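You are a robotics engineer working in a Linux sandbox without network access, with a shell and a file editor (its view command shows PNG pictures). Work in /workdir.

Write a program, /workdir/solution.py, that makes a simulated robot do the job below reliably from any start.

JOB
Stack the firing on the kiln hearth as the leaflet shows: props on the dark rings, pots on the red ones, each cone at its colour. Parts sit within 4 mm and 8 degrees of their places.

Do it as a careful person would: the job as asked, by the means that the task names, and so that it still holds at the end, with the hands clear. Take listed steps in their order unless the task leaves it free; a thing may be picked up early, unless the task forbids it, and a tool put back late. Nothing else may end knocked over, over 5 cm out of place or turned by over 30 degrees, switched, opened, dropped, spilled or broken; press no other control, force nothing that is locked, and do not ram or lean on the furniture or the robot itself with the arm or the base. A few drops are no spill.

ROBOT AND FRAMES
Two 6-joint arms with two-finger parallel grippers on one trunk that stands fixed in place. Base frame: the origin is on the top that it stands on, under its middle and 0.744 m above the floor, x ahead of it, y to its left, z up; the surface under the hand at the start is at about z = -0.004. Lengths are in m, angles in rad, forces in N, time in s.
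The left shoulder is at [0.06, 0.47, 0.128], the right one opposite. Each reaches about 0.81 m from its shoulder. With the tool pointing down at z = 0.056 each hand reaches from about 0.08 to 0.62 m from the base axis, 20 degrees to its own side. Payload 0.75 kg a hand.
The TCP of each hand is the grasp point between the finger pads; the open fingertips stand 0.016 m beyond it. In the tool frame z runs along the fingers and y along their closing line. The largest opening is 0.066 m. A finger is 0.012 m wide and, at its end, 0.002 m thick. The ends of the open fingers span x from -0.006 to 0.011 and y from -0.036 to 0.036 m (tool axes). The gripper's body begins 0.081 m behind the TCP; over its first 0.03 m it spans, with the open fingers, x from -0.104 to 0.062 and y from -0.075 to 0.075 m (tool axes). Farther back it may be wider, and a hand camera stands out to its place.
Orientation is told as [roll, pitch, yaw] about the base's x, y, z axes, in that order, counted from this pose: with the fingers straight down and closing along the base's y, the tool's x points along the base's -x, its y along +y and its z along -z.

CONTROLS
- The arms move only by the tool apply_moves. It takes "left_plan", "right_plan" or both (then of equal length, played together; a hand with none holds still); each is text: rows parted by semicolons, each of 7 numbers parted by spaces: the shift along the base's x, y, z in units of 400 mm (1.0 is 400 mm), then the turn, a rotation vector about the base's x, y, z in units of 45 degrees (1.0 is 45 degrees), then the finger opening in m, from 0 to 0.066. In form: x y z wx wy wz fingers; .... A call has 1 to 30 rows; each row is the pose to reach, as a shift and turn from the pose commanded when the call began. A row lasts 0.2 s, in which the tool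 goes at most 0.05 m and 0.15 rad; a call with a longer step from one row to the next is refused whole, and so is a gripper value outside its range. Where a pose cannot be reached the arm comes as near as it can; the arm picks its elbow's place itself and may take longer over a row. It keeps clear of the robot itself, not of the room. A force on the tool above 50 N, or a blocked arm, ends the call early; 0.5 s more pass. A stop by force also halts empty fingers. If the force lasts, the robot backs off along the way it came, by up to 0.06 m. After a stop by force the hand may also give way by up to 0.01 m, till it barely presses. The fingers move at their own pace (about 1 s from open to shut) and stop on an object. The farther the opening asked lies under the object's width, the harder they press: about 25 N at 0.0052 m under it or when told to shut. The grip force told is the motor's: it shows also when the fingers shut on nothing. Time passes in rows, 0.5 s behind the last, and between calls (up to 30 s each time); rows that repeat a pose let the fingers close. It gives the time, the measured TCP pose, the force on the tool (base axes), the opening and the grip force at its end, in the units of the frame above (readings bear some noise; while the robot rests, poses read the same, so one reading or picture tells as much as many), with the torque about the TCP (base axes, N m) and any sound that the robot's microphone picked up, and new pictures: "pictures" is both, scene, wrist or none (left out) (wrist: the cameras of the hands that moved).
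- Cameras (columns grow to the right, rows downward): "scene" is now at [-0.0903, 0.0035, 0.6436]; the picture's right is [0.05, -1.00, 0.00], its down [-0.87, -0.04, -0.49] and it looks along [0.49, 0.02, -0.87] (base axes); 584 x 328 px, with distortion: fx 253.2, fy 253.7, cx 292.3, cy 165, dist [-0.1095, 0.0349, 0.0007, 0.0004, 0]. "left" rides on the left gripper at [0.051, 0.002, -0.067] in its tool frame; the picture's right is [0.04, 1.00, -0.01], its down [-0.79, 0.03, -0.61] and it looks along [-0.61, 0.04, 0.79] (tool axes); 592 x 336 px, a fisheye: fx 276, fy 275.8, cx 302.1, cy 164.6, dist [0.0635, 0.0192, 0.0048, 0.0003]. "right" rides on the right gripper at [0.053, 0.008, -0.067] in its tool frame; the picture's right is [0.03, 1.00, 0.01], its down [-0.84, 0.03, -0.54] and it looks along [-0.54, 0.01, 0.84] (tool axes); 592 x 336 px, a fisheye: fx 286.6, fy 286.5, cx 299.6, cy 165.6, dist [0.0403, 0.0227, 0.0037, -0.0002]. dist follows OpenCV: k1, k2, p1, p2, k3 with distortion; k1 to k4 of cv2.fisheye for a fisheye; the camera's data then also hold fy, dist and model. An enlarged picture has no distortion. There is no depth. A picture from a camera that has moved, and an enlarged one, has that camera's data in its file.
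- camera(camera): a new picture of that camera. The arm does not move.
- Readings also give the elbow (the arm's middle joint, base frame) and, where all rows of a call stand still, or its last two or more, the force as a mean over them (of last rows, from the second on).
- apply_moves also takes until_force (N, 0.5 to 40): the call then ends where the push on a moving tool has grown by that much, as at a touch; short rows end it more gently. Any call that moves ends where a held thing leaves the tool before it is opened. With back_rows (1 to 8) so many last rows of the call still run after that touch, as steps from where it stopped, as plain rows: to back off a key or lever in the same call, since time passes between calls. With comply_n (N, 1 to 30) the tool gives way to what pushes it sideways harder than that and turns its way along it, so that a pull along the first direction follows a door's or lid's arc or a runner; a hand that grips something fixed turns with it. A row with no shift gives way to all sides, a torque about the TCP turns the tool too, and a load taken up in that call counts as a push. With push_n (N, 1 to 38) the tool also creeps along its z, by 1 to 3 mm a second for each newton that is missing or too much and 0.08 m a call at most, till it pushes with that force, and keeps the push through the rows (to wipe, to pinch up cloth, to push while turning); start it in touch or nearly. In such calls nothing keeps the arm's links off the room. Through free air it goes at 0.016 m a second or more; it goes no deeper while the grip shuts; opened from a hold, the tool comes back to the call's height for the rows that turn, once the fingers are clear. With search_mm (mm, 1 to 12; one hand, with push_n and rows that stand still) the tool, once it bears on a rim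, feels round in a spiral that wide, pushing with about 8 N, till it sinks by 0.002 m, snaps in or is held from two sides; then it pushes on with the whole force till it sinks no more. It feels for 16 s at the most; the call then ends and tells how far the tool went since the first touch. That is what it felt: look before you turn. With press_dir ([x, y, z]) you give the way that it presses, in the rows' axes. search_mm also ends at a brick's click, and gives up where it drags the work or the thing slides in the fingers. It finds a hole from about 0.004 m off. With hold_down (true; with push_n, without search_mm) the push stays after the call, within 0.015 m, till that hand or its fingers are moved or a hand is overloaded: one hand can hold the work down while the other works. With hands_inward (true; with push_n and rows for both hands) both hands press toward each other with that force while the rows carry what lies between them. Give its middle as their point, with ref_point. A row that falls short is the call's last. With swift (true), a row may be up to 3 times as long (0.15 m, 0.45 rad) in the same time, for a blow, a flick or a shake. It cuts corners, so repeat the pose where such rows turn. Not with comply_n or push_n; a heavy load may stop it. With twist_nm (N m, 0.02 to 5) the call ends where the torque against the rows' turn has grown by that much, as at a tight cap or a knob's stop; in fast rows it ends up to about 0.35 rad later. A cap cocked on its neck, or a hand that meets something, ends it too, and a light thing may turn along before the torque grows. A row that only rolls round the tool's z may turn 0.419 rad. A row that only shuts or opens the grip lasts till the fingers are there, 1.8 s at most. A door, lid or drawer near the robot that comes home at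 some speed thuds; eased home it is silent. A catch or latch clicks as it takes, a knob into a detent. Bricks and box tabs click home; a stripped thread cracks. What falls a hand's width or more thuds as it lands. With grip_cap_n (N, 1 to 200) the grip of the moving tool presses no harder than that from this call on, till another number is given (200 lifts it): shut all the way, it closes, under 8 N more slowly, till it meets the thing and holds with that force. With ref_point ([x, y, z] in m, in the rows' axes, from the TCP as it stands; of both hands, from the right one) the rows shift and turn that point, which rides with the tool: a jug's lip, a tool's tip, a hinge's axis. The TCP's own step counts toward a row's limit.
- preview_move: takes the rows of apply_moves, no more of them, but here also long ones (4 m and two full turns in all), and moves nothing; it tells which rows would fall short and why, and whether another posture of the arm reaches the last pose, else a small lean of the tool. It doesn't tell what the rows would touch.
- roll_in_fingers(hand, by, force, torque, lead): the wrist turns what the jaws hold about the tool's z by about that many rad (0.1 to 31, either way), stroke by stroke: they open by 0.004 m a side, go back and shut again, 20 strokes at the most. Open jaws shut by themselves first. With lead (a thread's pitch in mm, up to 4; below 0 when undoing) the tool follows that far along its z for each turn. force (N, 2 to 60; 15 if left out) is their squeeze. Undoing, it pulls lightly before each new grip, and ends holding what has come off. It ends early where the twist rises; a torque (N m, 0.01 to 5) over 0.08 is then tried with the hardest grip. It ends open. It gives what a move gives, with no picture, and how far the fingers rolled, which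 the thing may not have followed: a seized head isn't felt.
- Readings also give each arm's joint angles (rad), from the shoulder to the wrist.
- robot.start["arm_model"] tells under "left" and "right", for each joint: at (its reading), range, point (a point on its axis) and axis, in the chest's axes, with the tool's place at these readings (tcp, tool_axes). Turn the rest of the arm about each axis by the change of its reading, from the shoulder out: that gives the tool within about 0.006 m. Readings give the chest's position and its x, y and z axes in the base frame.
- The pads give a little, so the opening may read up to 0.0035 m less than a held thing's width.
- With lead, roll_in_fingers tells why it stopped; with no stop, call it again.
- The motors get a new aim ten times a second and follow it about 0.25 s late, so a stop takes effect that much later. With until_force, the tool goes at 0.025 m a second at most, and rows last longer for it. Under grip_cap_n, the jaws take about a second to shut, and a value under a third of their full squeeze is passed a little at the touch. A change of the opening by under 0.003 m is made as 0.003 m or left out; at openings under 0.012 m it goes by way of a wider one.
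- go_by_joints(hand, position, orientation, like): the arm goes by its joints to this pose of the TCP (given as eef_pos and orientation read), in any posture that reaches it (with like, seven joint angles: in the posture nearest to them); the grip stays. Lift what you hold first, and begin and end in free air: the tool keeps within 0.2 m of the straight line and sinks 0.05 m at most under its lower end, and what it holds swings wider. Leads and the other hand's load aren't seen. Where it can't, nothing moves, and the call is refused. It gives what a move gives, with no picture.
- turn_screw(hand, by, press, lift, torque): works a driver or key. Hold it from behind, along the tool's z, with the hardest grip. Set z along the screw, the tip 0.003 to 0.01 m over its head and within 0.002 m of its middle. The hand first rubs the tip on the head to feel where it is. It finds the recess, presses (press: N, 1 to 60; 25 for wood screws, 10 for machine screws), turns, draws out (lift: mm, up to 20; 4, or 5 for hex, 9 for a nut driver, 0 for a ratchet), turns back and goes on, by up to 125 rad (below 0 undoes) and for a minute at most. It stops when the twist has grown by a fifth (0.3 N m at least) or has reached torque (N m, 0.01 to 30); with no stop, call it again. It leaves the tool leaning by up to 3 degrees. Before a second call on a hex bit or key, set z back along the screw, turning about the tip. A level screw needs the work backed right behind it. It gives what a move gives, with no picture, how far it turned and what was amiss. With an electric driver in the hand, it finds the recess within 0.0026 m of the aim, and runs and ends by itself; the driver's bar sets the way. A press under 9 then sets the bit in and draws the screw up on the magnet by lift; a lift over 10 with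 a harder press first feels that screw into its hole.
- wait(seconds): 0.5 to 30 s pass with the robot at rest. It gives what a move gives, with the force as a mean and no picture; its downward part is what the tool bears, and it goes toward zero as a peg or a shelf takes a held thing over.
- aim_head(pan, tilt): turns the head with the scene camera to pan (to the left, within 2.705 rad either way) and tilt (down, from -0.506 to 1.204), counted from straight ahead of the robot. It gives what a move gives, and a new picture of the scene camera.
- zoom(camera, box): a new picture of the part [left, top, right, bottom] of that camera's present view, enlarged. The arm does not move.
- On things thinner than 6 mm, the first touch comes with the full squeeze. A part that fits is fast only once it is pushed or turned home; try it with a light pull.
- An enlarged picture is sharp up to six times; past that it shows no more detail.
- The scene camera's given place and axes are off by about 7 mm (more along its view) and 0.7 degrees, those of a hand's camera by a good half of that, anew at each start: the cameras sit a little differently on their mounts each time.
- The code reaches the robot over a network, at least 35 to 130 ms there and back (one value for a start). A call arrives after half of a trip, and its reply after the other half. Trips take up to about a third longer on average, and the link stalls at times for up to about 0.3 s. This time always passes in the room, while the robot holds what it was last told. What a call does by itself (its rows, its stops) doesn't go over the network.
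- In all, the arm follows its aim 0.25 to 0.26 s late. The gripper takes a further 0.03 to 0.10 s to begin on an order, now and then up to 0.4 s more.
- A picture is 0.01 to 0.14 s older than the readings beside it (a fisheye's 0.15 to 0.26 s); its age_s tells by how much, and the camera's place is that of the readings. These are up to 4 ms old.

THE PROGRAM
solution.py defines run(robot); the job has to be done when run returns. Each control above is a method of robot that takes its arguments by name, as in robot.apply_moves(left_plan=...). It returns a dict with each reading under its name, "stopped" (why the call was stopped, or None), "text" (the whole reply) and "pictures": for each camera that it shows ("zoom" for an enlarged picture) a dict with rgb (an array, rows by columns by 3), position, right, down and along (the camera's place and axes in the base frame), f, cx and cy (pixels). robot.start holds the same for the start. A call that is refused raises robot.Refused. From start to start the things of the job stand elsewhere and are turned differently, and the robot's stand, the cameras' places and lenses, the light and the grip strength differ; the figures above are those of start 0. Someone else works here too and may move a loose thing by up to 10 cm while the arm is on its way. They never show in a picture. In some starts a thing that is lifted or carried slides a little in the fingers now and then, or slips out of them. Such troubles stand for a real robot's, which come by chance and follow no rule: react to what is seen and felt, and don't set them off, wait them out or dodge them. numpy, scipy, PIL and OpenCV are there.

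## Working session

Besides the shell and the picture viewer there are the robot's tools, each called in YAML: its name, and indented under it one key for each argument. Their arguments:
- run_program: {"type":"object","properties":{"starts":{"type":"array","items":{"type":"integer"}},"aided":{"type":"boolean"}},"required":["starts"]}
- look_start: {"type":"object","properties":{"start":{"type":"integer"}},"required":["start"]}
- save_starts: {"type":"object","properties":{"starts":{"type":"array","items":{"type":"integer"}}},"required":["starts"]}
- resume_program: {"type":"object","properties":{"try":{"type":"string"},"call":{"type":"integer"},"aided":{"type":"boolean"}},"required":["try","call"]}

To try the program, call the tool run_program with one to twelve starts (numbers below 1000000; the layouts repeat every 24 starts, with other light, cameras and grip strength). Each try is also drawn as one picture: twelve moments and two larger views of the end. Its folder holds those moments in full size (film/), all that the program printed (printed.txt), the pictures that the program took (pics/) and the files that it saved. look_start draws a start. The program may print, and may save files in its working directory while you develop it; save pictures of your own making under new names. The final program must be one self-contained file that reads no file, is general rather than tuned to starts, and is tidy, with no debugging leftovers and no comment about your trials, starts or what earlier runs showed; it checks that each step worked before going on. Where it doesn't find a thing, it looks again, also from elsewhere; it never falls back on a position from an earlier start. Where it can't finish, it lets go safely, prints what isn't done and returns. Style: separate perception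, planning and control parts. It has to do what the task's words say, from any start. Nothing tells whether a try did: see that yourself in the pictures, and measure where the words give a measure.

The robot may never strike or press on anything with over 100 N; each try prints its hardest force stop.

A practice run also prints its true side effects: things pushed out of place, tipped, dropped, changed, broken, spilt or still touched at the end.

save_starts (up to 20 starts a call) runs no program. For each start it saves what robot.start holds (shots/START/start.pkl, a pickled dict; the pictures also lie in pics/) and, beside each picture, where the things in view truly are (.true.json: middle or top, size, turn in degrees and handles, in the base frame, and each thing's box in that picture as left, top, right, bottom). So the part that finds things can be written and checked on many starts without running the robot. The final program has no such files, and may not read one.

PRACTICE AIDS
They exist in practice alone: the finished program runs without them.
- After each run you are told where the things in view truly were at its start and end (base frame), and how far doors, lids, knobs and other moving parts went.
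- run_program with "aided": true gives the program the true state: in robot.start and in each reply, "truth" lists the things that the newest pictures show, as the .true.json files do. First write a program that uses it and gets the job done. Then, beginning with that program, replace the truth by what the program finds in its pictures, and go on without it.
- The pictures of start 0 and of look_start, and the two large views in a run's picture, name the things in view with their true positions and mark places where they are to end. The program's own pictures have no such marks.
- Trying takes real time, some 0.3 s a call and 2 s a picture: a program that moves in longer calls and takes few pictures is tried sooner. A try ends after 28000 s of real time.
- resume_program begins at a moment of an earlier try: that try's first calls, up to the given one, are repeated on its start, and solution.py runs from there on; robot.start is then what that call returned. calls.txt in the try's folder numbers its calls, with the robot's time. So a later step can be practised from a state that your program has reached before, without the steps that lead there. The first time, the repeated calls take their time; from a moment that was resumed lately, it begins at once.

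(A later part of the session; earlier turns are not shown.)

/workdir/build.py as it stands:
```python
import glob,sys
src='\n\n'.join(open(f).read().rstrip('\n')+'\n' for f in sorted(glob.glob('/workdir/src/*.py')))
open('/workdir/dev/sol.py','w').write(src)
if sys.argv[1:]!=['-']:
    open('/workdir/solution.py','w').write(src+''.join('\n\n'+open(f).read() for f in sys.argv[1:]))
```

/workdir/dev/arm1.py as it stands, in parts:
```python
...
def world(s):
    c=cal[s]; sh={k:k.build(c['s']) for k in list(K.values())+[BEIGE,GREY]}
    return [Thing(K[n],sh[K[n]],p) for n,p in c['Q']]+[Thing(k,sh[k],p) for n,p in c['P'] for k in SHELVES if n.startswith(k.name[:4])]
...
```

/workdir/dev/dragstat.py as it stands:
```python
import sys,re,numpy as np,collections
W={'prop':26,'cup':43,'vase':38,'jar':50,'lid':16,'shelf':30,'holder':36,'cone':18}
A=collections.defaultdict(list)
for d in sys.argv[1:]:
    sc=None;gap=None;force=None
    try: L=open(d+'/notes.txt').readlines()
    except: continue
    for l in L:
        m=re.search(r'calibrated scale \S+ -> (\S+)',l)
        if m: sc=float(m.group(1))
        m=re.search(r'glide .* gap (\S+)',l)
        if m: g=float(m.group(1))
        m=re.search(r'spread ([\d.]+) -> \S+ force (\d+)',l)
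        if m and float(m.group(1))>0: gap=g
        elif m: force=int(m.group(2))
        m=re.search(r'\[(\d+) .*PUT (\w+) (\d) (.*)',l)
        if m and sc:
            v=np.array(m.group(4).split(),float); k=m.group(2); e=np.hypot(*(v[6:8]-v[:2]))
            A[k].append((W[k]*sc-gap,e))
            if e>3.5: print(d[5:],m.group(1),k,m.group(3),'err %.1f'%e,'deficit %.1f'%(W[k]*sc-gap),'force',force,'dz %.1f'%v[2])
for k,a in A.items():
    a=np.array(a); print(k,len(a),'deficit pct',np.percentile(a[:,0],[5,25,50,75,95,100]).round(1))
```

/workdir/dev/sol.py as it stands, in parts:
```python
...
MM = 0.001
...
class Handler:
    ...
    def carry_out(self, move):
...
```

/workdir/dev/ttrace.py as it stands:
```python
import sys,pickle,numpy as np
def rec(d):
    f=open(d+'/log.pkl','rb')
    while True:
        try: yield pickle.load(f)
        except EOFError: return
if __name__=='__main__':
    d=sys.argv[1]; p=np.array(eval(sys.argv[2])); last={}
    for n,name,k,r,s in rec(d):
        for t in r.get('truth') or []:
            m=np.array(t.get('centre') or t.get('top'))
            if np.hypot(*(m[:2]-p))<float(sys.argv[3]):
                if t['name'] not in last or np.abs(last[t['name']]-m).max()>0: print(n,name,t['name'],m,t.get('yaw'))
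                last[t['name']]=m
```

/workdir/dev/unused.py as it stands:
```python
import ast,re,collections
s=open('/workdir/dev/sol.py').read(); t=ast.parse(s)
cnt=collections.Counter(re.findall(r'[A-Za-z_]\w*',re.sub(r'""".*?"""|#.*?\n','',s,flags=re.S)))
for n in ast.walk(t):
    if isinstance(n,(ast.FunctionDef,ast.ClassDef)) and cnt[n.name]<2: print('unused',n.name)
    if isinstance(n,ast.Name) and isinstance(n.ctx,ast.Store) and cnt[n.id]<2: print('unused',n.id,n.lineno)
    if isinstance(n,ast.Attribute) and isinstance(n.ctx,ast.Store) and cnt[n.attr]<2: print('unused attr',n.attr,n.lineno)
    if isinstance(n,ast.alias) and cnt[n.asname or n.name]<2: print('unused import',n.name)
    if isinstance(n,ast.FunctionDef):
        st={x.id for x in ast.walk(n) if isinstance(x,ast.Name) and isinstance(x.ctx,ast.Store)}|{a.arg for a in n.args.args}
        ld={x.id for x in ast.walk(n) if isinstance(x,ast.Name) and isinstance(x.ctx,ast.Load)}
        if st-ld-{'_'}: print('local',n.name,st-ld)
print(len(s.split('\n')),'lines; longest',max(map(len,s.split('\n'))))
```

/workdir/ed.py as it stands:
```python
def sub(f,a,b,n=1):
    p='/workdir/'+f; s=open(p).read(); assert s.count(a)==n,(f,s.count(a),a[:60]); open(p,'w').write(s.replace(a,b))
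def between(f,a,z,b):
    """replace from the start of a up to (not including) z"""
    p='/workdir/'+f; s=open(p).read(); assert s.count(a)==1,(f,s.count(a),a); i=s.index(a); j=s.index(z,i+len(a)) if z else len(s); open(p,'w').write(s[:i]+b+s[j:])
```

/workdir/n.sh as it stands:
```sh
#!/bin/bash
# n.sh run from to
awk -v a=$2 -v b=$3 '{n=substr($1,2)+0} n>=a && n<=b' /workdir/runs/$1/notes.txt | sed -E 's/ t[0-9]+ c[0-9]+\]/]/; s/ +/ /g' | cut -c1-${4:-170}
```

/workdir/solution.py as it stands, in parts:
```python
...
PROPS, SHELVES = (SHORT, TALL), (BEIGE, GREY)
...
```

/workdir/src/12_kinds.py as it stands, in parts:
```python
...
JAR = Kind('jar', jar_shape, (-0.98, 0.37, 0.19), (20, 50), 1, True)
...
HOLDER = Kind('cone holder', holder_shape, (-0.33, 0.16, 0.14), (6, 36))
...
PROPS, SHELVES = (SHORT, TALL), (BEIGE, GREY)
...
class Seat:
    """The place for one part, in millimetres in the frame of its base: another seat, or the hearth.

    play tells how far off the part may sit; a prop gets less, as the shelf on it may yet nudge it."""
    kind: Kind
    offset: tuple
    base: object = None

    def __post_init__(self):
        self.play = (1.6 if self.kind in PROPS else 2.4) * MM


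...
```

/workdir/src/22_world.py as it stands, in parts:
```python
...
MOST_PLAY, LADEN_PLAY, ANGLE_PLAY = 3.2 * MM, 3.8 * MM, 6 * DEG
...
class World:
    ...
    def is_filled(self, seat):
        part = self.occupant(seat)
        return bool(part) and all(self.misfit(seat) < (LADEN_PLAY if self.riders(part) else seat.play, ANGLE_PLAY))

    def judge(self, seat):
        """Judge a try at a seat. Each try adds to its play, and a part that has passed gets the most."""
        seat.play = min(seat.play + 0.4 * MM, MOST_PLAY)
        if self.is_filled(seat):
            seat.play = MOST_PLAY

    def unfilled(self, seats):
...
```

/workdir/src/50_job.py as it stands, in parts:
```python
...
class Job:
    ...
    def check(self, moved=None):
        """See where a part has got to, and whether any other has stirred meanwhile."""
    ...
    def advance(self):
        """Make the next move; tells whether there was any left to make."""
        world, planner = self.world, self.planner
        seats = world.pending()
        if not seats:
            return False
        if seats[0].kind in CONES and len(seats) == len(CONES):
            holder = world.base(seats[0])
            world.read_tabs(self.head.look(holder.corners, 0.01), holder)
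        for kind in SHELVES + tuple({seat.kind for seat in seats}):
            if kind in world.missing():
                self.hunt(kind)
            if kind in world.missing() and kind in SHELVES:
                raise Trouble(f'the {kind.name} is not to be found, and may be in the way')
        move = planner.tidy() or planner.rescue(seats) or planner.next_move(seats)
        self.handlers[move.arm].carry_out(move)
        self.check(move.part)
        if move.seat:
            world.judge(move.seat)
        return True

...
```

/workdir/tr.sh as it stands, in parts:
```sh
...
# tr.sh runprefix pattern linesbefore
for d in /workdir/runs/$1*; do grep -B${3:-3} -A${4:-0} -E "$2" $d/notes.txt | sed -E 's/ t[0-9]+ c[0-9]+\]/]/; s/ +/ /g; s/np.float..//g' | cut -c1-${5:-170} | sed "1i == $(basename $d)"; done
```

```bash
cd /workdir && cat > /tmp/e.py <<'E'
import sys; sys.path.insert(0,'/workdir')
from ed import *
sub('src/12_kinds.py','''    play tells how far off the part may sit; a prop gets less, as the shelf on it may yet nudge it."""''','''    play tells how far off the part may sit; it is less for one that the part on top may yet nudge."""''')
sub('src/12_kinds.py','(1.6 if self.kind in PROPS else 2.4)','(1.6 if self.kind in PROPS + (JAR, HOLDER) else 2.4)')
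sub('src/22_world.py','''    def judge(self, seat):
        """Judge a try at a seat. Each try adds to its play, and a part that has passed gets the most."""
        seat.play = min(seat.play + 0.4 * MM, MOST_PLAY)
        if self.is_filled(seat):
            seat.play = MOST_PLAY
''','''    def accepts(self, seat):
        """Judge a try at a seat. Each try adds to its play, and a part that has passed gets the most."""
        seat.play = min(seat.play + 0.4 * MM, MOST_PLAY)
        if self.is_filled(seat):
            seat.play = MOST_PLAY
        return self.is_filled(seat)
''')
sub('src/50_job.py','''        self.handlers[move.arm].carry_out(move)
        self.check(move.part)
        if move.seat:
            world.judge(move.seat)
''','''        handler = self.handlers[move.arm]
        handler.carry_out(move)
        self.check(move.part)
        if move.seat and not world.accepts(move.seat) and move.part.kind.round:
            planner.failures.append(move.part.pose @ handler.grip)
''')
E
python3 /tmp/e.py && python3 build.py dev/debug.py && python3 dev/unused.py; grep -n "c[0-9]*\]" runs/037_start265/notes.txt | awk '{c=$3; gsub(/[c\]]/,"",c); if (c-p>8) print p, $0; p=c}' | cut -c1-200
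```

```text
unused run
unused __post_init__
2318 lines; longest 120
 1:[13 t5 c159] WORLD missing []
```

run_program:
  starts: [267,271]
  aided: true

```text
start 267: the program ran to its end; ended at 1347 s after 911 calls; force stops 0; side effects: none; picture: runs/038_start267/film.png
truly, at the start (base frame, m): short prop middle [0.128, -0.113, 0.015], turned 51.0 degrees; short prop middle [0.193, 0.076, 0.015], turned -155.0 degrees; short prop middle [0.167, -0.031, 0.015], turned -67.0 degrees; tall prop middle [0.243, -0.05, 0.022], turned -127.0 degrees; tall prop middle [0.141, 0.101, 0.022], turned 117.0 degrees; tall prop middle [0.26, -0.198, 0.022], turned -124.0 degrees; beige kiln shelf middle [0.245, 0.298, 0.007], turned -90.0 degrees; grey kiln shelf middle [0.424, 0.276, 0.006], turned -101.0 degrees; tasting cup middle [0.413, -0.205, 0.011], turned 0.0 degrees; tasting cup middle [0.112, -0.332, 0.011], turned 71.0 degrees; tasting cup middle [0.417, -0.269, 0.011], turned -15.0 degrees; tasting cup middle [0.298, -0.436, 0.011], turned -119.0 degrees; bud vase middle [0.502, -0.304, 0.018], turned -90.0 degrees; bud vase middle [0.254, 0.01, 0.018], turned -1.0 degrees; salt jar middle [0.309, -0.273, 0.01], turned -95.0 degrees; salt jar lid middle [0.502, -0.181, 0.004], turned 60.0 degrees
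truly, at the end (base frame, m): short prop middle [0.382, -0.106, 0.056], turned 106.0 degrees; short prop middle [0.36, 0.089, 0.056], turned 176.0 degrees; tall prop middle [0.36, 0.088, 0.118], turned 170.0 degrees; tall prop middle [0.381, -0.106, 0.118], turned -131.0 degrees; beige kiln shelf middle [0.392, -0.01, 0.083], turned -97.0 degrees; grey kiln shelf middle [0.392, -0.012, 0.153], turned -96.0 degrees; tasting cup middle [0.422, -0.05, 0.051], turned -36.0 degrees; tasting cup middle [0.428, 0.022, 0.051], turned -84.0 degrees; tasting cup middle [0.356, -0.042, 0.051], turned 22.0 degrees; tasting cup middle [0.362, 0.029, 0.051], turned 83.0 degrees; bud vase middle [0.385, -0.069, 0.114], turned -36.0 degrees; bud vase middle [0.398, 0.048, 0.114], turned 67.0 degrees; salt jar middle [0.385, -0.08, 0.175], turned -131.0 degrees; salt jar lid middle [0.385, -0.08, 0.199], turned 22.0 degrees; cone plaque middle [0.401, 0.061, 0.164], turned -97.0 degrees; yellow cone middle [0.37, 0.065, 0.193], turned -96.0 degrees
Setback: the short prop is not where it was.
The firing is stacked.
calls 911 cpu 99

start 271: the program ran to its end; ended at 1204 s after 809 calls; force stops 0; side effects: none; picture: runs/038_start271/film.png
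truly, at the start (base frame, m): short prop middle [0.253, 0.03, 0.017], turned 114.0 degrees; short prop middle [0.168, 0.084, 0.017], turned 31.0 degrees; short prop middle [0.11, 0.216, 0.017], turned 77.0 degrees; tall prop middle [0.608, -0.182, 0.025], turned 141.0 degrees; tall prop middle [0.468, -0.085, 0.025], turned -6.0 degrees; tall prop middle [0.12, 0.112, 0.025], turned -120.0 degrees; beige kiln shelf middle [0.249, 0.421, 0.011], turned -80.0 degrees; grey kiln shelf middle [0.394, 0.477, 0.011], turned -70.0 degrees; tasting cup middle [0.203, 0.183, 0.013], turned 105.0 degrees; tasting cup middle [0.467, -0.349, 0.013], turned -101.0 degrees; tasting cup middle [0.37, -0.241, 0.013], turned 46.0 degrees; tasting cup middle [0.267, -0.152, 0.013], turned -63.0 degrees; bud vase middle [0.212, -0.346, 0.02], turned 19.0 degrees; bud vase middle [0.088, -0.014, 0.02], turned -122.0 degrees; salt jar middle [0.39, -0.121, 0.012], turned 144.0 degrees; salt jar lid middle [0.503, -0.237, 0.006], turned -80.0 degrees
truly, at the end (base frame, m): short prop middle [0.392, 0.033, 0.058], turned 121.0 degrees; short prop middle [0.304, 0.209, 0.058], turned 15.0 degrees; short prop middle [0.384, 0.229, 0.058], turned 114.0 degrees; tall prop middle [0.391, 0.033, 0.121], turned 170.0 degrees; tall prop middle [0.304, 0.207, 0.121], turned -58.0 degrees; tall prop middle [0.384, 0.228, 0.121], turned -61.0 degrees; beige kiln shelf middle [0.367, 0.126, 0.086], turned -76.0 degrees; grey kiln shelf middle [0.368, 0.125, 0.156], turned -75.0 degrees; tasting cup middle [0.392, 0.168, 0.054], turned -122.0 degrees; tasting cup middle [0.328, 0.152, 0.054], turned 27.0 degrees; tasting cup middle [0.344, 0.083, 0.054], turned -66.0 degrees; tasting cup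 middle [0.409, 0.099, 0.054], turned -108.0 degrees; bud vase middle [0.383, 0.068, 0.116], turned -86.0 degrees; bud vase middle [0.353, 0.184, 0.116], turned -168.0 degrees; salt jar middle [0.386, 0.057, 0.178], turned -156.0 degrees; salt jar lid middle [0.386, 0.057, 0.202], turned -111.0 degrees
The firing is stacked.
calls 809 cpu 153
```

```bash
cd /workdir && python3 dev/final.py runs/038_*; python3 dev/dragstat.py runs/038_* | head -3; for s in 267 271; do grep -h "MOVE" runs/038_start$s/notes.txt | sed -E 's/ t[0-9]+ c[0-9]+\]/]/; s/ from.*//; s/MOVE //' | tr '\n' ' '; echo; done; python3 build.py && tail -5 solution.py && cp solution.py /workdir/clean_039.py
```

```text
038_start267 16 [(2.5, 'tall prop'), (1.6, 'tasting cup'), (1.6, 'short prop'), (1.3, 'tasting cup')]
038_start271 16 [(1.6, 'tasting cup'), (1.5, 'short prop'), (1.5, 'bud vase'), (1.4, 'salt jar lid')]
038_start267 289 cup 1 err 8.3 deficit 3.6 force 31 dz 0.1
038_start271 259 cup 1 err 6.6 deficit 3.9 force 30 dz 0.2
038_start271 586 holder 0 err 7.8 deficit 0.9 force 30 dz 1.4
[47] short prop left seat cost 3.5 lean 10 [64] short prop right seat cost 10.3 lean 30 [101] short prop left seat cost 3.1 lean 0 [129] short prop right seat cost 3.2 lean 0 [158] cup right seat cost 6.6 lean -30 [187] cup right seat cost 4.4 lean -10 [229] cup right seat cost 3.5 lean 10 [256] cup right seat cost 3.8 lean 0 [289] cup left seat cost 5.3 lean 10 [313] beige shelf left seat cost 5.1 lean -20 [344] tall prop left seat cost 3.6 lean 10 [371] tall prop left seat cost 3.1 lean 0 [399] tall prop right seat cost 3.1 lean 0 [426] vase right seat cost 5.3 lean 20 [469] vase right seat cost 3.3 lean 0 [496] grey shelf left ASIDE cost 9.6 lean 0 [529] grey shelf left seat cost 6.2 lean -30 [559] jar right seat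 cost 3.6 lean 10 [587] cone holder right ASIDE cost 7.1 lean 0 [617] cone holder left seat cost 4.0 lean 10 [658] lid right seat cost 4.0 lean 10 [712] orange cone right ASIDE cost 8.1 lean 0 [742] orange cone left seat cost 4.8 lean -20 [779] purple cone right ASIDE cost 8.4 lean 0 [807] purple cone left seat cost 5.2 lean -10 [845] yellow cone right ASIDE cost 7.9 lean 0 [877] yellow cone left seat cost 4.5 lean 10 
[47] short prop left seat cost 3.4 lean 10 [76] short prop left seat cost 3.1 lean 0 [105] short prop left seat cost 3.0 lean 0 [133] cup right seat cost 5.4 lean -20 [169] cup left seat cost 5.7 lean -20 [200] cup right seat cost 7.7 lean 30 [230] cup left seat cost 3.8 lean 0 [259] cup left seat cost 4.8 lean 10 [288] beige shelf left seat cost 3.4 lean 0 [317] tall prop right seat cost 4.7 lean 20 [354] tall prop left seat cost 3.1 lean 0 [381] tall prop left seat cost 3.1 lean 0 [407] tall prop right seat cost 11.4 lean 50 [436] vase left seat cost 10.2 lean -20 [464] vase right seat cost 7.2 lean -30 [493] grey shelf left seat cost 3.3 lean 0 [522] jar right seat cost 6.2 lean 30 [550] cone holder right ASIDE cost 9.6 lean 30 [586] cone holder left seat cost 3.2 lean 0 [616] lid right seat cost 6.6 lean 30 [649] yellow cone right ASIDE cost 7.6 lean 0 [680] yellow cone left seat cost 3.7 lean 10 [713] purple cone left seat cost 4.5 lean 0 [745] orange cone right ASIDE cost 8.6 lean -10 [776] orange cone left seat cost 4.1 lean 0 
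    try:
        job.stack()
        print('The firing is stacked.')
    except job.troubles as trouble:
        job.abandon(trouble)
```

```bash
cd /workdir && ./n.sh 038_start271 550 586 200 | grep -v "glide [0-9][0-9][0-9]"; ./n.sh 035_start272 715 738 200 | grep -v "glide"; ./n.sh 038_start267 658 712 220 | grep "steer\|spread"
```

```text
[550] PUT jar 1 1.39 -0.76 -0.47 0.78 -0.24 -0.21 0.40 -0.52 -0.00
[550] MOVE cone holder right ASIDE cost 9.6 lean 30 from [ 665.7 -226.2 -6.4] yaw 144 tilt 0 to [150. 150. -6.4] yaw -150 tilt 0
[552] near cone holder 0.98 [-1. 0.2 0.8] [ 0.2 -0.1 0.2]
[553] glide 45mm [0.5 0.1 1.5] at [ 657. -237. 36.] gap 50.7
[554] near cone holder 0.96 [-0.1 0. 0. ] [ 0. -0. -0.1]
[559] steer 20.5/1.3 11.3/0.9 6.0/0.9 2.6/0.8 1.1/0.9 0.5/2.1
[561] spread 0.0 -> 33.1 force 30 [-0. 0.1 0. ] [0. 0. 0.]
[562] glide 20mm [-1. -0.6 -3.3] at [ 662. -227. 36.] gap 32.8
[566] held cone holder 0.87 [ 0.1 -0.3 0.2] [-0.4 0.6 0.3]
[567] glide 6mm [ 0.7 0.1 -0.7] at [151. 149. 32.] gap 32.8
[568] held cone holder 0.89 [-0. -0.1 0. ] [-0. 0. 0.]
[578] steer 13.4/0.7 11.4/1.2 6.8/0.2 5.1/0.3 5.1/0.2 4.1/0.1 3.0/0.3 3.0/0.3 2.9/0.9 1.4/1.1 1.4/1.3
[579] spread 50.7 -> 51.1 force 0 [0. 0.1 0.3] [0.1 0.1 0.1]
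[580] glide 20mm [1.3 0.2 1.8] at [155. 141. 39.] gap 51.1
[581] glide 44mm [0.2 0.8 0.8] at [165. 120. 76.] gap 51.1
[585] REVIEW cone holder 1.00 ;
[586] PUT holder 0 -0.75 1.04 1.41 0.00 0.00 0.00 -7.49 -2.88 -0.00
[586] MOVE cone holder left seat cost 3.2 lean 0 from [142.5 147.1 -6.4] yaw -150 tilt 0 to [349.9 198.7 161. ] yaw -75 tilt 0
[716] steer 19.7/0.4 12.0/0.5 6.2/0.9 2.6/0.7 1.9/1.0 1.9/1.0
[717] spread 0.0 -> 33.9 force 25 [0. 0. 0.] [0. 0. 0.]
[723] held cone holder 0.91 [-0.2 0.4 0.3] [ 0.1 0.7 -0.1]
[725] held cone holder 0.90 [-0. -0. 0.1] [0. 0.2 0. ]
[731] steer 12.6/0.4 8.8/0.6 4.3/0.5 2.0/0.4 1.2/0.3 1.1/0.7 1.1/0.7
[732] spread 51.9 -> 51.9 force 0 [ 0.3 -0.4 0.1] [-0.1 0. -0. ]
[737] REVIEW cone holder 0.97 ;
[738] PUT holder 0 -0.06 0.65 1.12 0.00 0.00 0.00 -7.91 -0.19 -0.00
[738] MOVE cone holder left seat cost 5.5 lean 20 from [157.1 -75.2 -6. ] yaw 180 tilt 0 to [377.5 22.6 167.3] yaw -89 tilt 0
[667] steer 19.7/1.5 10.6/0.8 6.5/0.4 3.7/1.8 1.8/1.2 0.3/1.5
[669] spread 0.0 -> 13.3 force 31 [-0.4 -0.1 -0.1] [-0.1 0.1 0. ]
[683] steer 14.8/0.6 11.2/0.7 10.1/0.8 10.2/0.6 7.4/0.7 7.4/1.4 7.3/1.4 6.9/1.0
[690] steer 12.5/1.0 11.7/0.9 10.7/0.7 9.3/0.6 7.6/1.1 7.3/2.4
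[705] steer 14.3/1.1 14.4/0.6 11.6/0.3 10.0/0.7 9.5/0.8 8.6/1.4 8.5/1.4 8.5/1.4 10.6/0.3 12.8/0.9 10.8/1.9 7.2/1.4 1.7/0.6 1.6/0.5
[706] spread 31.9 -> 32.3 force 0 [-0.1 -0. -0. ] [-0. -0. -0.]
```

```bash
cd /workdir && python3 - <<'E'
from ed import *
sub('src/50_job.py','and move.part.kind.round:','and move.part.kind not in SHELVES:')
E
python3 build.py && cp solution.py clean_039.py && python3 dev/unused.py
```

```text
unused run
unused __post_init__
2318 lines; longest 120
```

run_program:
  starts: [12,13,14,15,16,17,18,19,20,21,22,23]

```text
start 12: the program ran to its end; ended at 1295 s after 856 calls; force stops 0; side effects: none; picture: runs/039_start12/film.png
truly, at the start (base frame, m): short prop middle [0.15, 0.068, 0.022], turned -166.0 degrees; short prop middle [0.088, -0.031, 0.022], turned -72.0 degrees; short prop middle [0.111, 0.21, 0.022], turned -147.0 degrees; tall prop middle [0.097, 0.053, 0.031], turned -177.0 degrees; tall prop middle [0.314, -0.27, 0.031], turned 160.0 degrees; tall prop middle [0.212, 0.198, 0.031], turned -164.0 degrees; beige kiln shelf middle [0.309, 0.441, 0.014], turned -97.0 degrees; grey kiln shelf middle [0.492, 0.444, 0.014], turned -90.0 degrees; tasting cup middle [0.576, -0.293, 0.017], turned 142.0 degrees; tasting cup middle [0.399, -0.205, 0.017], turned -133.0 degrees; tasting cup middle [0.483, -0.354, 0.017], turned 146.0 degrees; tasting cup middle [0.5, -0.217, 0.017], turned 73.0 degrees; bud vase middle [0.147, -0.156, 0.026], turned 44.0 degrees; bud vase middle [0.14, -0.246, 0.026], turned 12.0 degrees; salt jar middle [0.14, -0.331, 0.016], turned -147.0 degrees; salt jar lid middle [0.268, -0.368, 0.01], turned -141.0 degrees
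truly, at the end (base frame, m): short prop middle [0.289, 0.196, 0.069], turned 127.0 degrees; short prop middle [0.339, -0.019, 0.069], turned 116.0 degrees; short prop middle [0.383, 0.196, 0.069], turned -110.0 degrees; tall prop middle [0.29, 0.195, 0.139], turned -172.0 degrees; tall prop middle [0.34, -0.019, 0.139], turned 176.0 degrees; tall prop middle [0.383, 0.197, 0.139], turned 159.0 degrees; beige kiln shelf middle [0.338, 0.088, 0.1], turned -89.0 degrees; grey kiln shelf middle [0.338, 0.09, 0.179], turned -89.0 degrees; tasting cup middle [0.376, 0.049, 0.064], turned 136.0 degrees; tasting cup middle [0.3, 0.129, 0.064], turned 9.0 degrees; tasting cup middle [0.376, 0.128, 0.064], turned -94.0 degrees; tasting cup middle [0.301, 0.047, 0.064], turned 81.0 degrees; bud vase middle [0.337, 0.154, 0.134], turned -152.0 degrees; bud vase middle [0.34, 0.024, 0.134], turned -138.0 degrees; salt jar middle [0.337, 0.011, 0.203], turned 31.0 degrees; salt jar lid middle [0.337, 0.01, 0.23], turned 86.0 degrees
The firing is stacked.

start 13: the program ran to its end; ended at 1261 s after 814 calls; force stops 0; side effects: none; picture: runs/039_start13/film.png
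truly, at the start (base frame, m): short prop middle [0.244, 0.213, 0.024], turned -144.0 degrees; short prop middle [0.212, 0.089, 0.024], turned 25.0 degrees; short prop middle [0.309, -0.204, 0.024], turned 159.0 degrees; tall prop middle [0.232, -0.074, 0.032], turned -139.0 degrees; tall prop middle [0.216, 0.263, 0.032], turned -112.0 degrees; tall prop middle [0.168, -0.1, 0.032], turned -86.0 degrees; beige kiln shelf middle [0.48, 0.38, 0.016], turned 76.0 degrees; grey kiln shelf middle [0.313, 0.406, 0.016], turned 72.0 degrees; tasting cup middle [0.138, -0.217, 0.018], turned 70.0 degrees; tasting cup middle [0.162, 0.004, 0.018], turned -62.0 degrees; tasting cup middle [0.354, -0.474, 0.018], turned -71.0 degrees; tasting cup middle [0.204, -0.192, 0.018], turned 59.0 degrees; bud vase middle [0.577, -0.256, 0.027], turned 109.0 degrees; bud vase middle [0.227, -0.304, 0.027], turned -89.0 degrees; salt jar middle [0.024, -0.227, 0.017], turned 98.0 degrees; salt jar lid middle [0.397, -0.242, 0.011], turned -72.0 degrees
truly, at the end (base frame, m): short prop middle [0.457, 0.145, 0.071], turned -124.0 degrees; short prop middle [0.363, 0.152, 0.071], turned 52.0 degrees; short prop middle [0.395, -0.071, 0.071], turned 177.0 degrees; tall prop middle [0.459, 0.145, 0.143], turned -106.0 degrees; tall prop middle [0.363, 0.153, 0.143], turned -115.0 degrees; tall prop middle [0.395, -0.071, 0.143], turned -91.0 degrees; beige kiln shelf middle [0.402, 0.039, 0.103], turned -94.0 degrees; grey kiln shelf middle [0.403, 0.039, 0.183], turned -94.0 degrees; tasting cup middle [0.361, 0.0, 0.066], turned -146.0 degrees; tasting cup middle [0.444, 0.078, 0.066], turned -37.0 degrees; tasting cup middle [0.438, -0.006, 0.066], turned 142.0 degrees; tasting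 cup middle [0.366, 0.083, 0.066], turned -27.0 degrees; bud vase middle [0.408, 0.107, 0.138], turned 113.0 degrees; bud vase middle [0.397, -0.029, 0.138], turned 131.0 degrees; salt jar middle [0.398, -0.041, 0.209], turned -13.0 degrees; salt jar lid middle [0.397, -0.041, 0.236], turned -62.0 degrees
Setback: the cup is not where it was.
The firing is stacked.

start 14: the program ran to its end; ended at 1180 s after 795 calls; force stops 0; side effects: none; picture: runs/039_start14/film.png
truly, at the start (base frame, m): short prop middle [0.22, 0.112, 0.02], turned -126.0 degrees; short prop middle [0.21, -0.135, 0.02], turned 161.0 degrees; short prop middle [0.053, 0.204, 0.02], turned 107.0 degrees; tall prop middle [0.414, -0.311, 0.028], turned 113.0 degrees; tall prop middle [0.385, -0.146, 0.028], turned -70.0 degrees; tall prop middle [0.132, -0.043, 0.028], turned 165.0 degrees; beige kiln shelf middle [0.449, 0.435, 0.012], turned -89.0 degrees; grey kiln shelf middle [0.281, 0.428, 0.012], turned -84.0 degrees; tasting cup middle [0.258, -0.308, 0.015], turned 73.0 degrees; tasting cup middle [0.174, -0.258, 0.015], turned -127.0 degrees; tasting cup middle [0.24, -0.046, 0.015], turned 46.0 degrees; tasting cup middle [0.575, -0.217, 0.015], turned -119.0 degrees; bud vase middle [0.507, -0.241, 0.023], turned -164.0 degrees; bud vase middle [0.308, -0.134, 0.023], turned -1.0 degrees; salt jar middle [0.52, -0.088, 0.014], turned -66.0 degrees; salt jar lid middle [0.396, -0.252, 0.008], turned 135.0 degrees
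truly, at the end (base frame, m): short prop middle [0.423, 0.189, 0.064], turned -107.0 degrees; short prop middle [0.394, -0.02, 0.064], turned 135.0 degrees; short prop middle [0.335, 0.182, 0.064], turned 164.0 degrees; tall prop middle [0.333, 0.183, 0.131], turned -137.0 degrees; tall prop middle [0.393, -0.02, 0.131], turned -58.0 degrees; beige kiln shelf middle [0.385, 0.083, 0.094], turned -86.0 degrees; grey kiln shelf middle [0.387, 0.082, 0.169], turned -86.0 degrees; tasting cup middle [0.353, 0.042, 0.059], turned -146.0 degrees; tasting cup middle [0.426, 0.048, 0.059], turned 72.0 degrees; tasting cup middle [0.419, 0.125, 0.059], turned -175.0 degrees; tasting cup middle [0.347, 0.119, 0.059], turned -84.0 degrees; bud vase middle [0.382, 0.148, 0.127], turned -63.0 degrees; bud vase middle [0.391, 0.019, 0.127], turned -57.0 degrees; salt jar middle [0.393, 0.009, 0.193], turned -105.0 degrees; salt jar lid middle [0.393, 0.008, 0.219], turned 94.0 degrees; cone plaque middle [0.382, 0.164, 0.181], turned -86.0 degrees
Setback: the cup is not where it was.
The firing is stacked.

start 15: the program ran to its end; ended at 1088 s after 741 calls; force stops 0; side effects: none; picture: runs/039_start15/film.png
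truly, at the start (base frame, m): short prop middle [0.161, 0.166, 0.02], turned 62.0 degrees; short prop middle [0.139, 0.235, 0.02], turned -11.0 degrees; short prop middle [0.021, 0.221, 0.02], turned 64.0 degrees; tall prop middle [0.435, -0.081, 0.028], turned -43.0 degrees; tall prop middle [0.162, -0.043, 0.028], turned 2.0 degrees; tall prop middle [0.165, 0.007, 0.028], turned 151.0 degrees; beige kiln shelf middle [0.437, 0.372, 0.013], turned 57.0 degrees; grey kiln shelf middle [0.271, 0.433, 0.013], turned 71.0 degrees; tasting cup middle [0.248, -0.257, 0.015], turned -106.0 degrees; tasting cup middle [0.49, -0.324, 0.015], turned -103.0 degrees; tasting cup middle [0.371, -0.342, 0.015], turned -111.0 degrees; tasting cup middle [0.114, -0.105, 0.015], turned -158.0 degrees; bud vase middle [0.175, 0.083, 0.023], turned 10.0 degrees; bud vase middle [0.378, -0.244, 0.023], turned -50.0 degrees; salt jar middle [0.187, -0.127, 0.014], turned 113.0 degrees; salt jar lid middle [0.36, -0.186, 0.008], turned 15.0 degrees
truly, at the end (base frame, m): short prop middle [0.303, 0.18, 0.064], turned 85.0 degrees; short prop middle [0.391, 0.17, 0.064], turned 19.0 degrees; short prop middle [0.322, -0.03, 0.064], turned 109.0 degrees; tall prop middle [0.322, -0.031, 0.132], turned 158.0 degrees; tall prop middle [0.302, 0.18, 0.132], turned 25.0 degrees; tall prop middle [0.391, 0.168, 0.132], turned -163.0 degrees; beige kiln shelf middle [0.334, 0.072, 0.094], turned -97.0 degrees; grey kiln shelf middle [0.335, 0.072, 0.169], turned -97.0 degrees; tasting cup middle [0.293, 0.037, 0.059], turned 22.0 degrees; tasting cup middle [0.367, 0.03, 0.059], turned -102.0 degrees; tasting cup middle [0.303, 0.115, 0.059], turned 32.0 degrees; tasting cup middle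 [0.375, 0.106, 0.059], turned -128.0 degrees; bud vase middle [0.342, 0.135, 0.127], turned 32.0 degrees; bud vase middle [0.325, 0.008, 0.127], turned -102.0 degrees; salt jar middle [0.326, -0.003, 0.193], turned 172.0 degrees; salt jar lid middle [0.325, -0.004, 0.219], turned 104.0 degrees
The firing is stacked.

start 16: the program ran to its end; ended at 1377 s after 922 calls; force stops 0; side effects: none; picture: runs/039_start16/film.png
truly, at the start (base frame, m): short prop middle [0.411, -0.224, 0.021], turned 129.0 degrees; short prop middle [0.322, -0.152, 0.021], turned -62.0 degrees; short prop middle [0.163, 0.222, 0.021], turned -95.0 degrees; tall prop middle [0.217, 0.066, 0.029], turned 120.0 degrees; tall prop middle [0.161, 0.091, 0.029], turned 174.0 degrees; tall prop middle [0.266, 0.144, 0.029], turned -136.0 degrees; beige kiln shelf middle [0.486, 0.459, 0.014], turned 116.0 degrees; grey kiln shelf middle [0.301, 0.439, 0.014], turned 93.0 degrees; tasting cup middle [0.544, -0.288, 0.016], turned -35.0 degrees; tasting cup middle [0.256, -0.317, 0.016], turned -74.0 degrees; tasting cup middle [0.398, -0.401, 0.016], turned 155.0 degrees; tasting cup middle [0.326, -0.219, 0.016], turned -149.0 degrees; bud vase middle [0.428, -0.163, 0.025], turned -157.0 degrees; bud vase middle [0.506, -0.185, 0.025], turned 127.0 degrees; salt jar middle [0.406, -0.308, 0.015], turned 157.0 degrees; salt jar lid middle [0.515, -0.082, 0.01], turned 172.0 degrees
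truly, at the end (base frame, m): short prop middle [0.45, 0.031, 0.065], turned 92.0 degrees; short prop middle [0.463, 0.242, 0.065], turned 31.0 degrees; short prop middle [0.374, 0.228, 0.065], turned -71.0 degrees; tall prop middle [0.375, 0.229, 0.133], turned 144.0 degrees; tall prop middle [0.451, 0.032, 0.133], turned 138.0 degrees; tall prop middle [0.463, 0.242, 0.133], turned -105.0 degrees; beige kiln shelf middle [0.434, 0.133, 0.095], turned -81.0 degrees; grey kiln shelf middle [0.435, 0.135, 0.17], turned -81.0 degrees; tasting cup middle [0.404, 0.09, 0.061], turned -70.0 degrees; tasting cup middle [0.463, 0.177, 0.061], turned 70.0 degrees; tasting cup middle [0.476, 0.102, 0.061], turned 138.0 degrees; tasting cup middle [0.392, 0.165, 0.061], turned -80.0 degrees; bud vase middle [0.425, 0.197, 0.128], turned -132.0 degrees; bud vase middle [0.444, 0.07, 0.128], turned 53.0 degrees; salt jar middle [0.445, 0.062, 0.194], turned -104.0 degrees; salt jar lid middle [0.445, 0.062, 0.22], turned 155.0 degrees
Setback: the cup is not where it was.
Setback: the vase is not to be seen in the fingers.
The firing is stacked.

start 17: the program ran to its end; ended at 1278 s after 814 calls; force stops 0; side effects: none; picture: runs/039_start17/film.png
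truly, at the start (base frame, m): short prop middle [0.254, 0.054, 0.02], turned -69.0 degrees; short prop middle [0.159, 0.043, 0.02], turned -133.0 degrees; short prop middle [0.238, 0.157, 0.02], turned 46.0 degrees; tall prop middle [0.215, -0.024, 0.028], turned -72.0 degrees; tall prop middle [0.467, -0.11, 0.028], turned -65.0 degrees; tall prop middle [0.29, -0.155, 0.028], turned -147.0 degrees; beige kiln shelf middle [0.294, 0.425, 0.013], turned -87.0 degrees; grey kiln shelf middle [0.477, 0.433, 0.012], turned -80.0 degrees; tasting cup middle [0.603, -0.295, 0.015], turned -10.0 degrees; tasting cup middle [0.356, -0.377, 0.015], turned 41.0 degrees; tasting cup middle [0.385, -0.153, 0.015], turned -140.0 degrees; tasting cup middle [0.21, -0.291, 0.015], turned -110.0 degrees; bud vase middle [0.112, -0.02, 0.023], turned -147.0 degrees; bud vase middle [0.368, -0.244, 0.023], turned 62.0 degrees; salt jar middle [0.23, -0.398, 0.014], turned -23.0 degrees; salt jar lid middle [0.042, -0.202, 0.009], turned 3.0 degrees
truly, at the end (base frame, m): short prop middle [0.329, 0.177, 0.064], turned -113.0 degrees; short prop middle [0.378, -0.026, 0.064], turned -169.0 degrees; short prop middle [0.417, 0.179, 0.064], turned 41.0 degrees; tall prop middle [0.329, 0.178, 0.13], turned -40.0 degrees; tall prop middle [0.379, -0.024, 0.13], turned -71.0 degrees; tall prop middle [0.417, 0.18, 0.13], turned -93.0 degrees; beige kiln shelf middle [0.375, 0.078, 0.093], turned -89.0 degrees; grey kiln shelf middle [0.377, 0.077, 0.167], turned -89.0 degrees; tasting cup middle [0.411, 0.114, 0.059], turned -38.0 degrees; tasting cup middle [0.339, 0.113, 0.059], turned -123.0 degrees; tasting cup middle [0.413, 0.04, 0.059], turned 140.0 degrees; tasting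 cup middle [0.341, 0.037, 0.059], turned 42.0 degrees; bud vase middle [0.375, 0.14, 0.125], turned 103.0 degrees; bud vase middle [0.377, 0.014, 0.125], turned 3.0 degrees; salt jar middle [0.377, 0.002, 0.191], turned 159.0 degrees; salt jar lid middle [0.376, 0.003, 0.216], turned 170.0 degrees
Setback: the cone holder is not where it was.
The firing is stacked.

start 18: the program ran to its end; ended at 1091 s after 719 calls; force stops 0; side effects: none; picture: runs/039_start18/film.png
truly, at the start (base frame, m): short prop middle [0.362, -0.107, 0.021], turned 66.0 degrees; short prop middle [0.202, -0.114, 0.021], turned -82.0 degrees; short prop middle [0.575, -0.141, 0.021], turned -103.0 degrees; tall prop middle [0.26, 0.076, 0.029], turned -9.0 degrees; tall prop middle [0.097, -0.014, 0.029], turned -93.0 degrees; tall prop middle [0.157, -0.039, 0.029], turned -78.0 degrees; beige kiln shelf middle [0.405, 0.479, 0.015], turned -66.0 degrees; grey kiln shelf middle [0.277, 0.401, 0.015], turned -64.0 degrees; tasting cup middle [0.573, -0.241, 0.016], turned -13.0 degrees; tasting cup middle [0.363, -0.347, 0.016], turned -41.0 degrees; tasting cup middle [0.383, -0.244, 0.016], turned -110.0 degrees; tasting cup middle [0.288, -0.209, 0.016], turned -1.0 degrees; bud vase middle [0.265, -0.02, 0.025], turned -16.0 degrees; bud vase middle [0.384, -0.178, 0.025], turned -71.0 degrees; salt jar middle [0.185, -0.291, 0.015], turned 178.0 degrees; salt jar lid middle [0.676, -0.3, 0.01], turned 95.0 degrees
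truly, at the end (base frame, m): short prop middle [0.341, 0.184, 0.065], turned -6.0 degrees; short prop middle [0.428, 0.189, 0.065], turned -26.0 degrees; short prop middle [0.395, -0.017, 0.065], turned -78.0 degrees; tall prop middle [0.34, 0.186, 0.133], turned -51.0 degrees; tall prop middle [0.396, -0.017, 0.133], turned 120.0 degrees; tall prop middle [0.428, 0.19, 0.133], turned -38.0 degrees; beige kiln shelf middle [0.39, 0.085, 0.095], turned -87.0 degrees; grey kiln shelf middle [0.39, 0.085, 0.17], turned -87.0 degrees; tasting cup middle [0.353, 0.121, 0.061], turned -24.0 degrees; tasting cup middle [0.424, 0.124, 0.061], turned -38.0 degrees; tasting cup middle [0.355, 0.044, 0.061], turned -17.0 degrees; tasting cup middle [0.427, 0.049, 0.061], turned 151.0 degrees; bud vase middle [0.387, 0.148, 0.128], turned 77.0 degrees; bud vase middle [0.394, 0.021, 0.128], turned -143.0 degrees; salt jar middle [0.394, 0.009, 0.194], turned 84.0 degrees; salt jar lid middle [0.394, 0.008, 0.22], turned 121.0 degrees
The firing is stacked.

start 19: the program ran to its end; ended at 1243 s after 827 calls; force stops 0; side effects: none; picture: runs/039_start19/film.png
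truly, at the start (base frame, m): short prop middle [0.518, -0.098, 0.016], turned -31.0 degrees; short prop middle [0.181, -0.083, 0.016], turned -157.0 degrees; short prop middle [0.188, 0.033, 0.016], turned 98.0 degrees; tall prop middle [0.15, 0.127, 0.024], turned -110.0 degrees; tall prop middle [0.226, 0.204, 0.024], turned -98.0 degrees; tall prop middle [0.457, -0.133, 0.024], turned -143.0 degrees; beige kiln shelf middle [0.26, 0.377, 0.011], turned -93.0 degrees; grey kiln shelf middle [0.421, 0.361, 0.011], turned -87.0 degrees; tasting cup middle [0.41, -0.21, 0.012], turned 34.0 degrees; tasting cup middle [0.333, -0.481, 0.012], turned -19.0 degrees; tasting cup middle [0.285, -0.256, 0.012], turned 78.0 degrees; tasting cup middle [0.246, -0.086, 0.012], turned 119.0 degrees; bud vase middle [0.441, -0.28, 0.019], turned -18.0 degrees; bud vase middle [0.578, -0.226, 0.019], turned -174.0 degrees; salt jar middle [0.239, -0.361, 0.011], turned -41.0 degrees; salt jar lid middle [0.124, 0.205, 0.005], turned -98.0 degrees
truly, at the end (base frame, m): short prop middle [0.381, -0.028, 0.057], turned -3.0 degrees; short prop middle [0.419, 0.165, 0.057], turned -161.0 degrees; short prop middle [0.336, 0.164, 0.057], turned 122.0 degrees; tall prop middle [0.336, 0.164, 0.12], turned -85.0 degrees; tall prop middle [0.419, 0.165, 0.12], turned -80.0 degrees; tall prop middle [0.382, -0.028, 0.12], turned -138.0 degrees; beige kiln shelf middle [0.379, 0.068, 0.085], turned -88.0 degrees; grey kiln shelf middle [0.379, 0.069, 0.155], turned -89.0 degrees; tasting cup middle [0.415, 0.034, 0.053], turned 103.0 degrees; tasting cup middle [0.345, 0.103, 0.053], turned -26.0 degrees; tasting cup middle [0.346, 0.032, 0.053], turned -153.0 degrees; tasting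 cup middle [0.412, 0.104, 0.053], turned 67.0 degrees; bud vase middle [0.381, 0.009, 0.116], turned -133.0 degrees; bud vase middle [0.378, 0.128, 0.116], turned -174.0 degrees; salt jar middle [0.381, -0.001, 0.177], turned 140.0 degrees; salt jar lid middle [0.381, -0.001, 0.201], turned -141.0 degrees
The firing is stacked.

start 20: the program ran to its end; ended at 1216 s after 829 calls; force stops 0; side effects: none; picture: runs/039_start20/film.png
truly, at the start (base frame, m): short prop middle [0.496, -0.132, 0.021], turned -70.0 degrees; short prop middle [0.265, 0.207, 0.021], turned -64.0 degrees; short prop middle [0.119, 0.084, 0.021], turned -147.0 degrees; tall prop middle [0.195, 0.06, 0.029], turned -79.0 degrees; tall prop middle [0.26, -0.062, 0.029], turned -63.0 degrees; tall prop middle [0.21, 0.122, 0.029], turned -22.0 degrees; beige kiln shelf middle [0.26, 0.4, 0.016], turned -88.0 degrees; grey kiln shelf middle [0.417, 0.424, 0.016], turned -85.0 degrees; tasting cup middle [0.188, -0.279, 0.017], turned -117.0 degrees; tasting cup middle [0.439, -0.096, 0.017], turned 43.0 degrees; tasting cup middle [0.535, -0.252, 0.017], turned 114.0 degrees; tasting cup middle [0.383, -0.186, 0.017], turned 101.0 degrees; bud vase middle [0.152, -0.2, 0.024], turned 145.0 degrees; bud vase middle [0.278, 0.077, 0.024], turned -40.0 degrees; salt jar middle [0.58, -0.168, 0.016], turned 132.0 degrees; salt jar lid middle [0.458, -0.281, 0.011], turned -3.0 degrees
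truly, at the end (base frame, m): short prop middle [0.402, -0.017, 0.062], turned -75.0 degrees; short prop middle [0.352, 0.171, 0.062], turned -23.0 degrees; tall prop middle [0.402, -0.017, 0.124], turned -82.0 degrees; tall prop middle [0.351, 0.171, 0.124], turned 4.0 degrees; beige kiln shelf middle [0.396, 0.078, 0.089], turned -88.0 degrees; grey kiln shelf middle [0.397, 0.077, 0.159], turned -87.0 degrees; tasting cup middle [0.365, 0.04, 0.058], turned 37.0 degrees; tasting cup middle [0.432, 0.043, 0.058], turned 2.0 degrees; tasting cup middle [0.362, 0.111, 0.058], turned 101.0 degrees; tasting cup middle [0.428, 0.114, 0.058], turned 67.0 degrees; bud vase middle [0.399, 0.019, 0.12], turned -49.0 degrees; bud vase middle [0.393, 0.136, 0.12], turned 54.0 degrees; salt jar middle [0.401, 0.009, 0.181], turned 142.0 degrees; salt jar lid middle [0.402, 0.009, 0.205], turned 99.0 degrees; cone plaque middle [0.394, 0.15, 0.17], turned -88.0 degrees; yellow cone middle [0.363, 0.149, 0.198], turned -87.0 degrees
Setback: the short prop is not where it was.
The firing is stacked.

start 21: the program ran to its end; ended at 1148 s after 781 calls; force stops 0; side effects: none; picture: runs/039_start21/film.png
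truly, at the start (base frame, m): short prop middle [0.141, 0.149, 0.021], turned 137.0 degrees; short prop middle [0.615, -0.274, 0.021], turned -77.0 degrees; short prop middle [0.185, 0.221, 0.021], turned -120.0 degrees; tall prop middle [0.252, -0.046, 0.029], turned 88.0 degrees; tall prop middle [0.163, -0.042, 0.029], turned 64.0 degrees; tall prop middle [0.242, -0.155, 0.029], turned 53.0 degrees; beige kiln shelf middle [0.264, 0.452, 0.015], turned -104.0 degrees; grey kiln shelf middle [0.441, 0.389, 0.015], turned -119.0 degrees; tasting cup middle [0.406, -0.166, 0.016], turned 30.0 degrees; tasting cup middle [0.44, -0.235, 0.016], turned 10.0 degrees; tasting cup middle [0.405, -0.288, 0.016], turned 175.0 degrees; tasting cup middle [0.132, -0.113, 0.016], turned 0.0 degrees; bud vase middle [0.278, -0.375, 0.024], turned -71.0 degrees; bud vase middle [0.339, -0.273, 0.024], turned 2.0 degrees; salt jar middle [0.534, -0.083, 0.015], turned -164.0 degrees; salt jar lid middle [0.405, -0.372, 0.009], turned -115.0 degrees
truly, at the end (base frame, m): short prop middle [0.34, 0.162, 0.065], turned 167.0 degrees; short prop middle [0.385, -0.044, 0.065], turned -40.0 degrees; short prop middle [0.429, 0.161, 0.065], turned -98.0 degrees; tall prop middle [0.428, 0.161, 0.133], turned 80.0 degrees; tall prop middle [0.34, 0.162, 0.132], turned 94.0 degrees; tall prop middle [0.386, -0.045, 0.132], turned 45.0 degrees; beige kiln shelf middle [0.384, 0.059, 0.095], turned -90.0 degrees; grey kiln shelf middle [0.385, 0.058, 0.17], turned -90.0 degrees; tasting cup middle [0.349, 0.02, 0.06], turned 66.0 degrees; tasting cup middle [0.349, 0.097, 0.06], turned -19.0 degrees; tasting cup middle [0.421, 0.019, 0.06], turned -12.0 degrees; tasting cup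 middle [0.421, 0.096, 0.06], turned -7.0 degrees; bud vase middle [0.385, 0.122, 0.128], turned -109.0 degrees; bud vase middle [0.387, -0.006, 0.128], turned -121.0 degrees; salt jar middle [0.386, -0.017, 0.194], turned 159.0 degrees; salt jar lid middle [0.386, -0.016, 0.22], turned -153.0 degrees
The firing is stacked.

start 22: the program ran to its end; ended at 1258 s after 861 calls; force stops 0; side effects: none; picture: runs/039_start22/film.png
truly, at the start (base frame, m): short prop middle [0.106, -0.072, 0.021], turned 26.0 degrees; short prop middle [0.383, -0.497, 0.021], turned 153.0 degrees; short prop middle [0.5, -0.366, 0.021], turned 102.0 degrees; tall prop middle [0.595, -0.228, 0.029], turned -138.0 degrees; tall prop middle [0.204, -0.001, 0.029], turned -102.0 degrees; tall prop middle [0.16, -0.175, 0.029], turned -95.0 degrees; beige kiln shelf middle [0.243, 0.253, 0.013], turned -89.0 degrees; grey kiln shelf middle [0.414, 0.27, 0.013], turned -78.0 degrees; tasting cup middle [0.557, -0.181, 0.016], turned -42.0 degrees; tasting cup middle [0.304, -0.392, 0.016], turned -2.0 degrees; tasting cup middle [0.138, 0.109, 0.016], turned 177.0 degrees; tasting cup middle [0.219, 0.087, 0.016], turned 28.0 degrees; bud vase middle [0.229, -0.44, 0.024], turned 132.0 degrees; bud vase middle [0.365, -0.26, 0.024], turned 55.0 degrees; salt jar middle [0.276, -0.288, 0.015], turned 11.0 degrees; salt jar lid middle [0.38, -0.354, 0.009], turned -166.0 degrees
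truly, at the end (base frame, m): short prop middle [0.37, -0.157, 0.066], turned -160.0 degrees; short prop middle [0.311, 0.051, 0.066], turned 149.0 degrees; tall prop middle [0.312, 0.051, 0.135], turned -106.0 degrees; tall prop middle [0.37, -0.156, 0.135], turned -121.0 degrees; beige kiln shelf middle [0.363, -0.05, 0.097], turned -87.0 degrees; grey kiln shelf middle [0.365, -0.051, 0.174], turned -87.0 degrees; tasting cup middle [0.404, -0.087, 0.061], turned -90.0 degrees; tasting cup middle [0.328, -0.093, 0.061], turned 121.0 degrees; tasting cup middle [0.324, -0.014, 0.061], turned -105.0 degrees; tasting cup middle [0.398, -0.01, 0.061], turned 39.0 degrees; bud vase middle [0.367, -0.116, 0.131], turned -127.0 degrees; bud vase middle [0.359, 0.015, 0.131], turned 59.0 degrees; salt jar middle [0.37, -0.128, 0.199], turned 96.0 degrees; salt jar lid middle [0.37, -0.129, 0.225], turned -178.0 degrees; cone plaque middle [0.359, 0.031, 0.186], turned -87.0 degrees; yellow cone middle [0.324, 0.03, 0.218], turned -86.0 degrees
Setback: the vase is not where it was.
The firing is stacked.

start 23: the program ran to its end; ended at 1178 s after 777 calls; force stops 0; side effects: none; picture: runs/039_start23/film.png
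truly, at the start (base frame, m): short prop middle [0.141, -0.032, 0.022], turned 52.0 degrees; short prop middle [0.464, -0.269, 0.022], turned -124.0 degrees; short prop middle [0.414, -0.236, 0.022], turned -150.0 degrees; tall prop middle [0.221, 0.077, 0.03], turned 164.0 degrees; tall prop middle [0.2, -0.167, 0.03], turned -23.0 degrees; tall prop middle [0.282, -0.172, 0.03], turned -84.0 degrees; beige kiln shelf middle [0.278, 0.393, 0.015], turned -96.0 degrees; grey kiln shelf middle [0.463, 0.36, 0.015], turned -105.0 degrees; tasting cup middle [0.281, -0.387, 0.018], turned -15.0 degrees; tasting cup middle [0.592, -0.231, 0.018], turned 156.0 degrees; tasting cup middle [0.346, -0.141, 0.018], turned 180.0 degrees; tasting cup middle [0.364, -0.43, 0.018], turned -12.0 degrees; bud vase middle [0.108, -0.33, 0.026], turned 26.0 degrees; bud vase middle [0.22, 0.025, 0.026], turned -38.0 degrees; salt jar middle [0.304, -0.29, 0.017], turned 129.0 degrees; salt jar lid middle [0.2, -0.364, 0.011], turned -3.0 degrees
truly, at the end (base frame, m): short prop middle [0.324, 0.164, 0.066], turned -153.0 degrees; short prop middle [0.347, -0.041, 0.066], turned -73.0 degrees; tall prop middle [0.324, 0.166, 0.132], turned 172.0 degrees; tall prop middle [0.347, -0.041, 0.132], turned -106.0 degrees; beige kiln shelf middle [0.356, 0.06, 0.095], turned -96.0 degrees; grey kiln shelf middle [0.356, 0.06, 0.169], turned -96.0 degrees; tasting cup middle [0.389, 0.019, 0.061], turned 9.0 degrees; tasting cup middle [0.396, 0.093, 0.061], turned 172.0 degrees; tasting cup middle [0.326, 0.101, 0.061], turned 103.0 degrees; tasting cup middle [0.318, 0.025, 0.061], turned 139.0 degrees; bud vase middle [0.35, -0.003, 0.128], turned -132.0 degrees; salt jar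 middle [0.35, -0.014, 0.193], turned 86.0 degrees; salt jar lid middle [0.349, -0.014, 0.218], turned 164.0 degrees; cone plaque middle [0.365, 0.139, 0.181], turned -96.0 degrees; yellow cone middle [0.331, 0.144, 0.211], turned -96.0 degrees; purple cone middle [0.365, 0.14, 0.211], turned -96.0 degrees
Setback: the cone holder is not where it was.
The firing is stacked.
```

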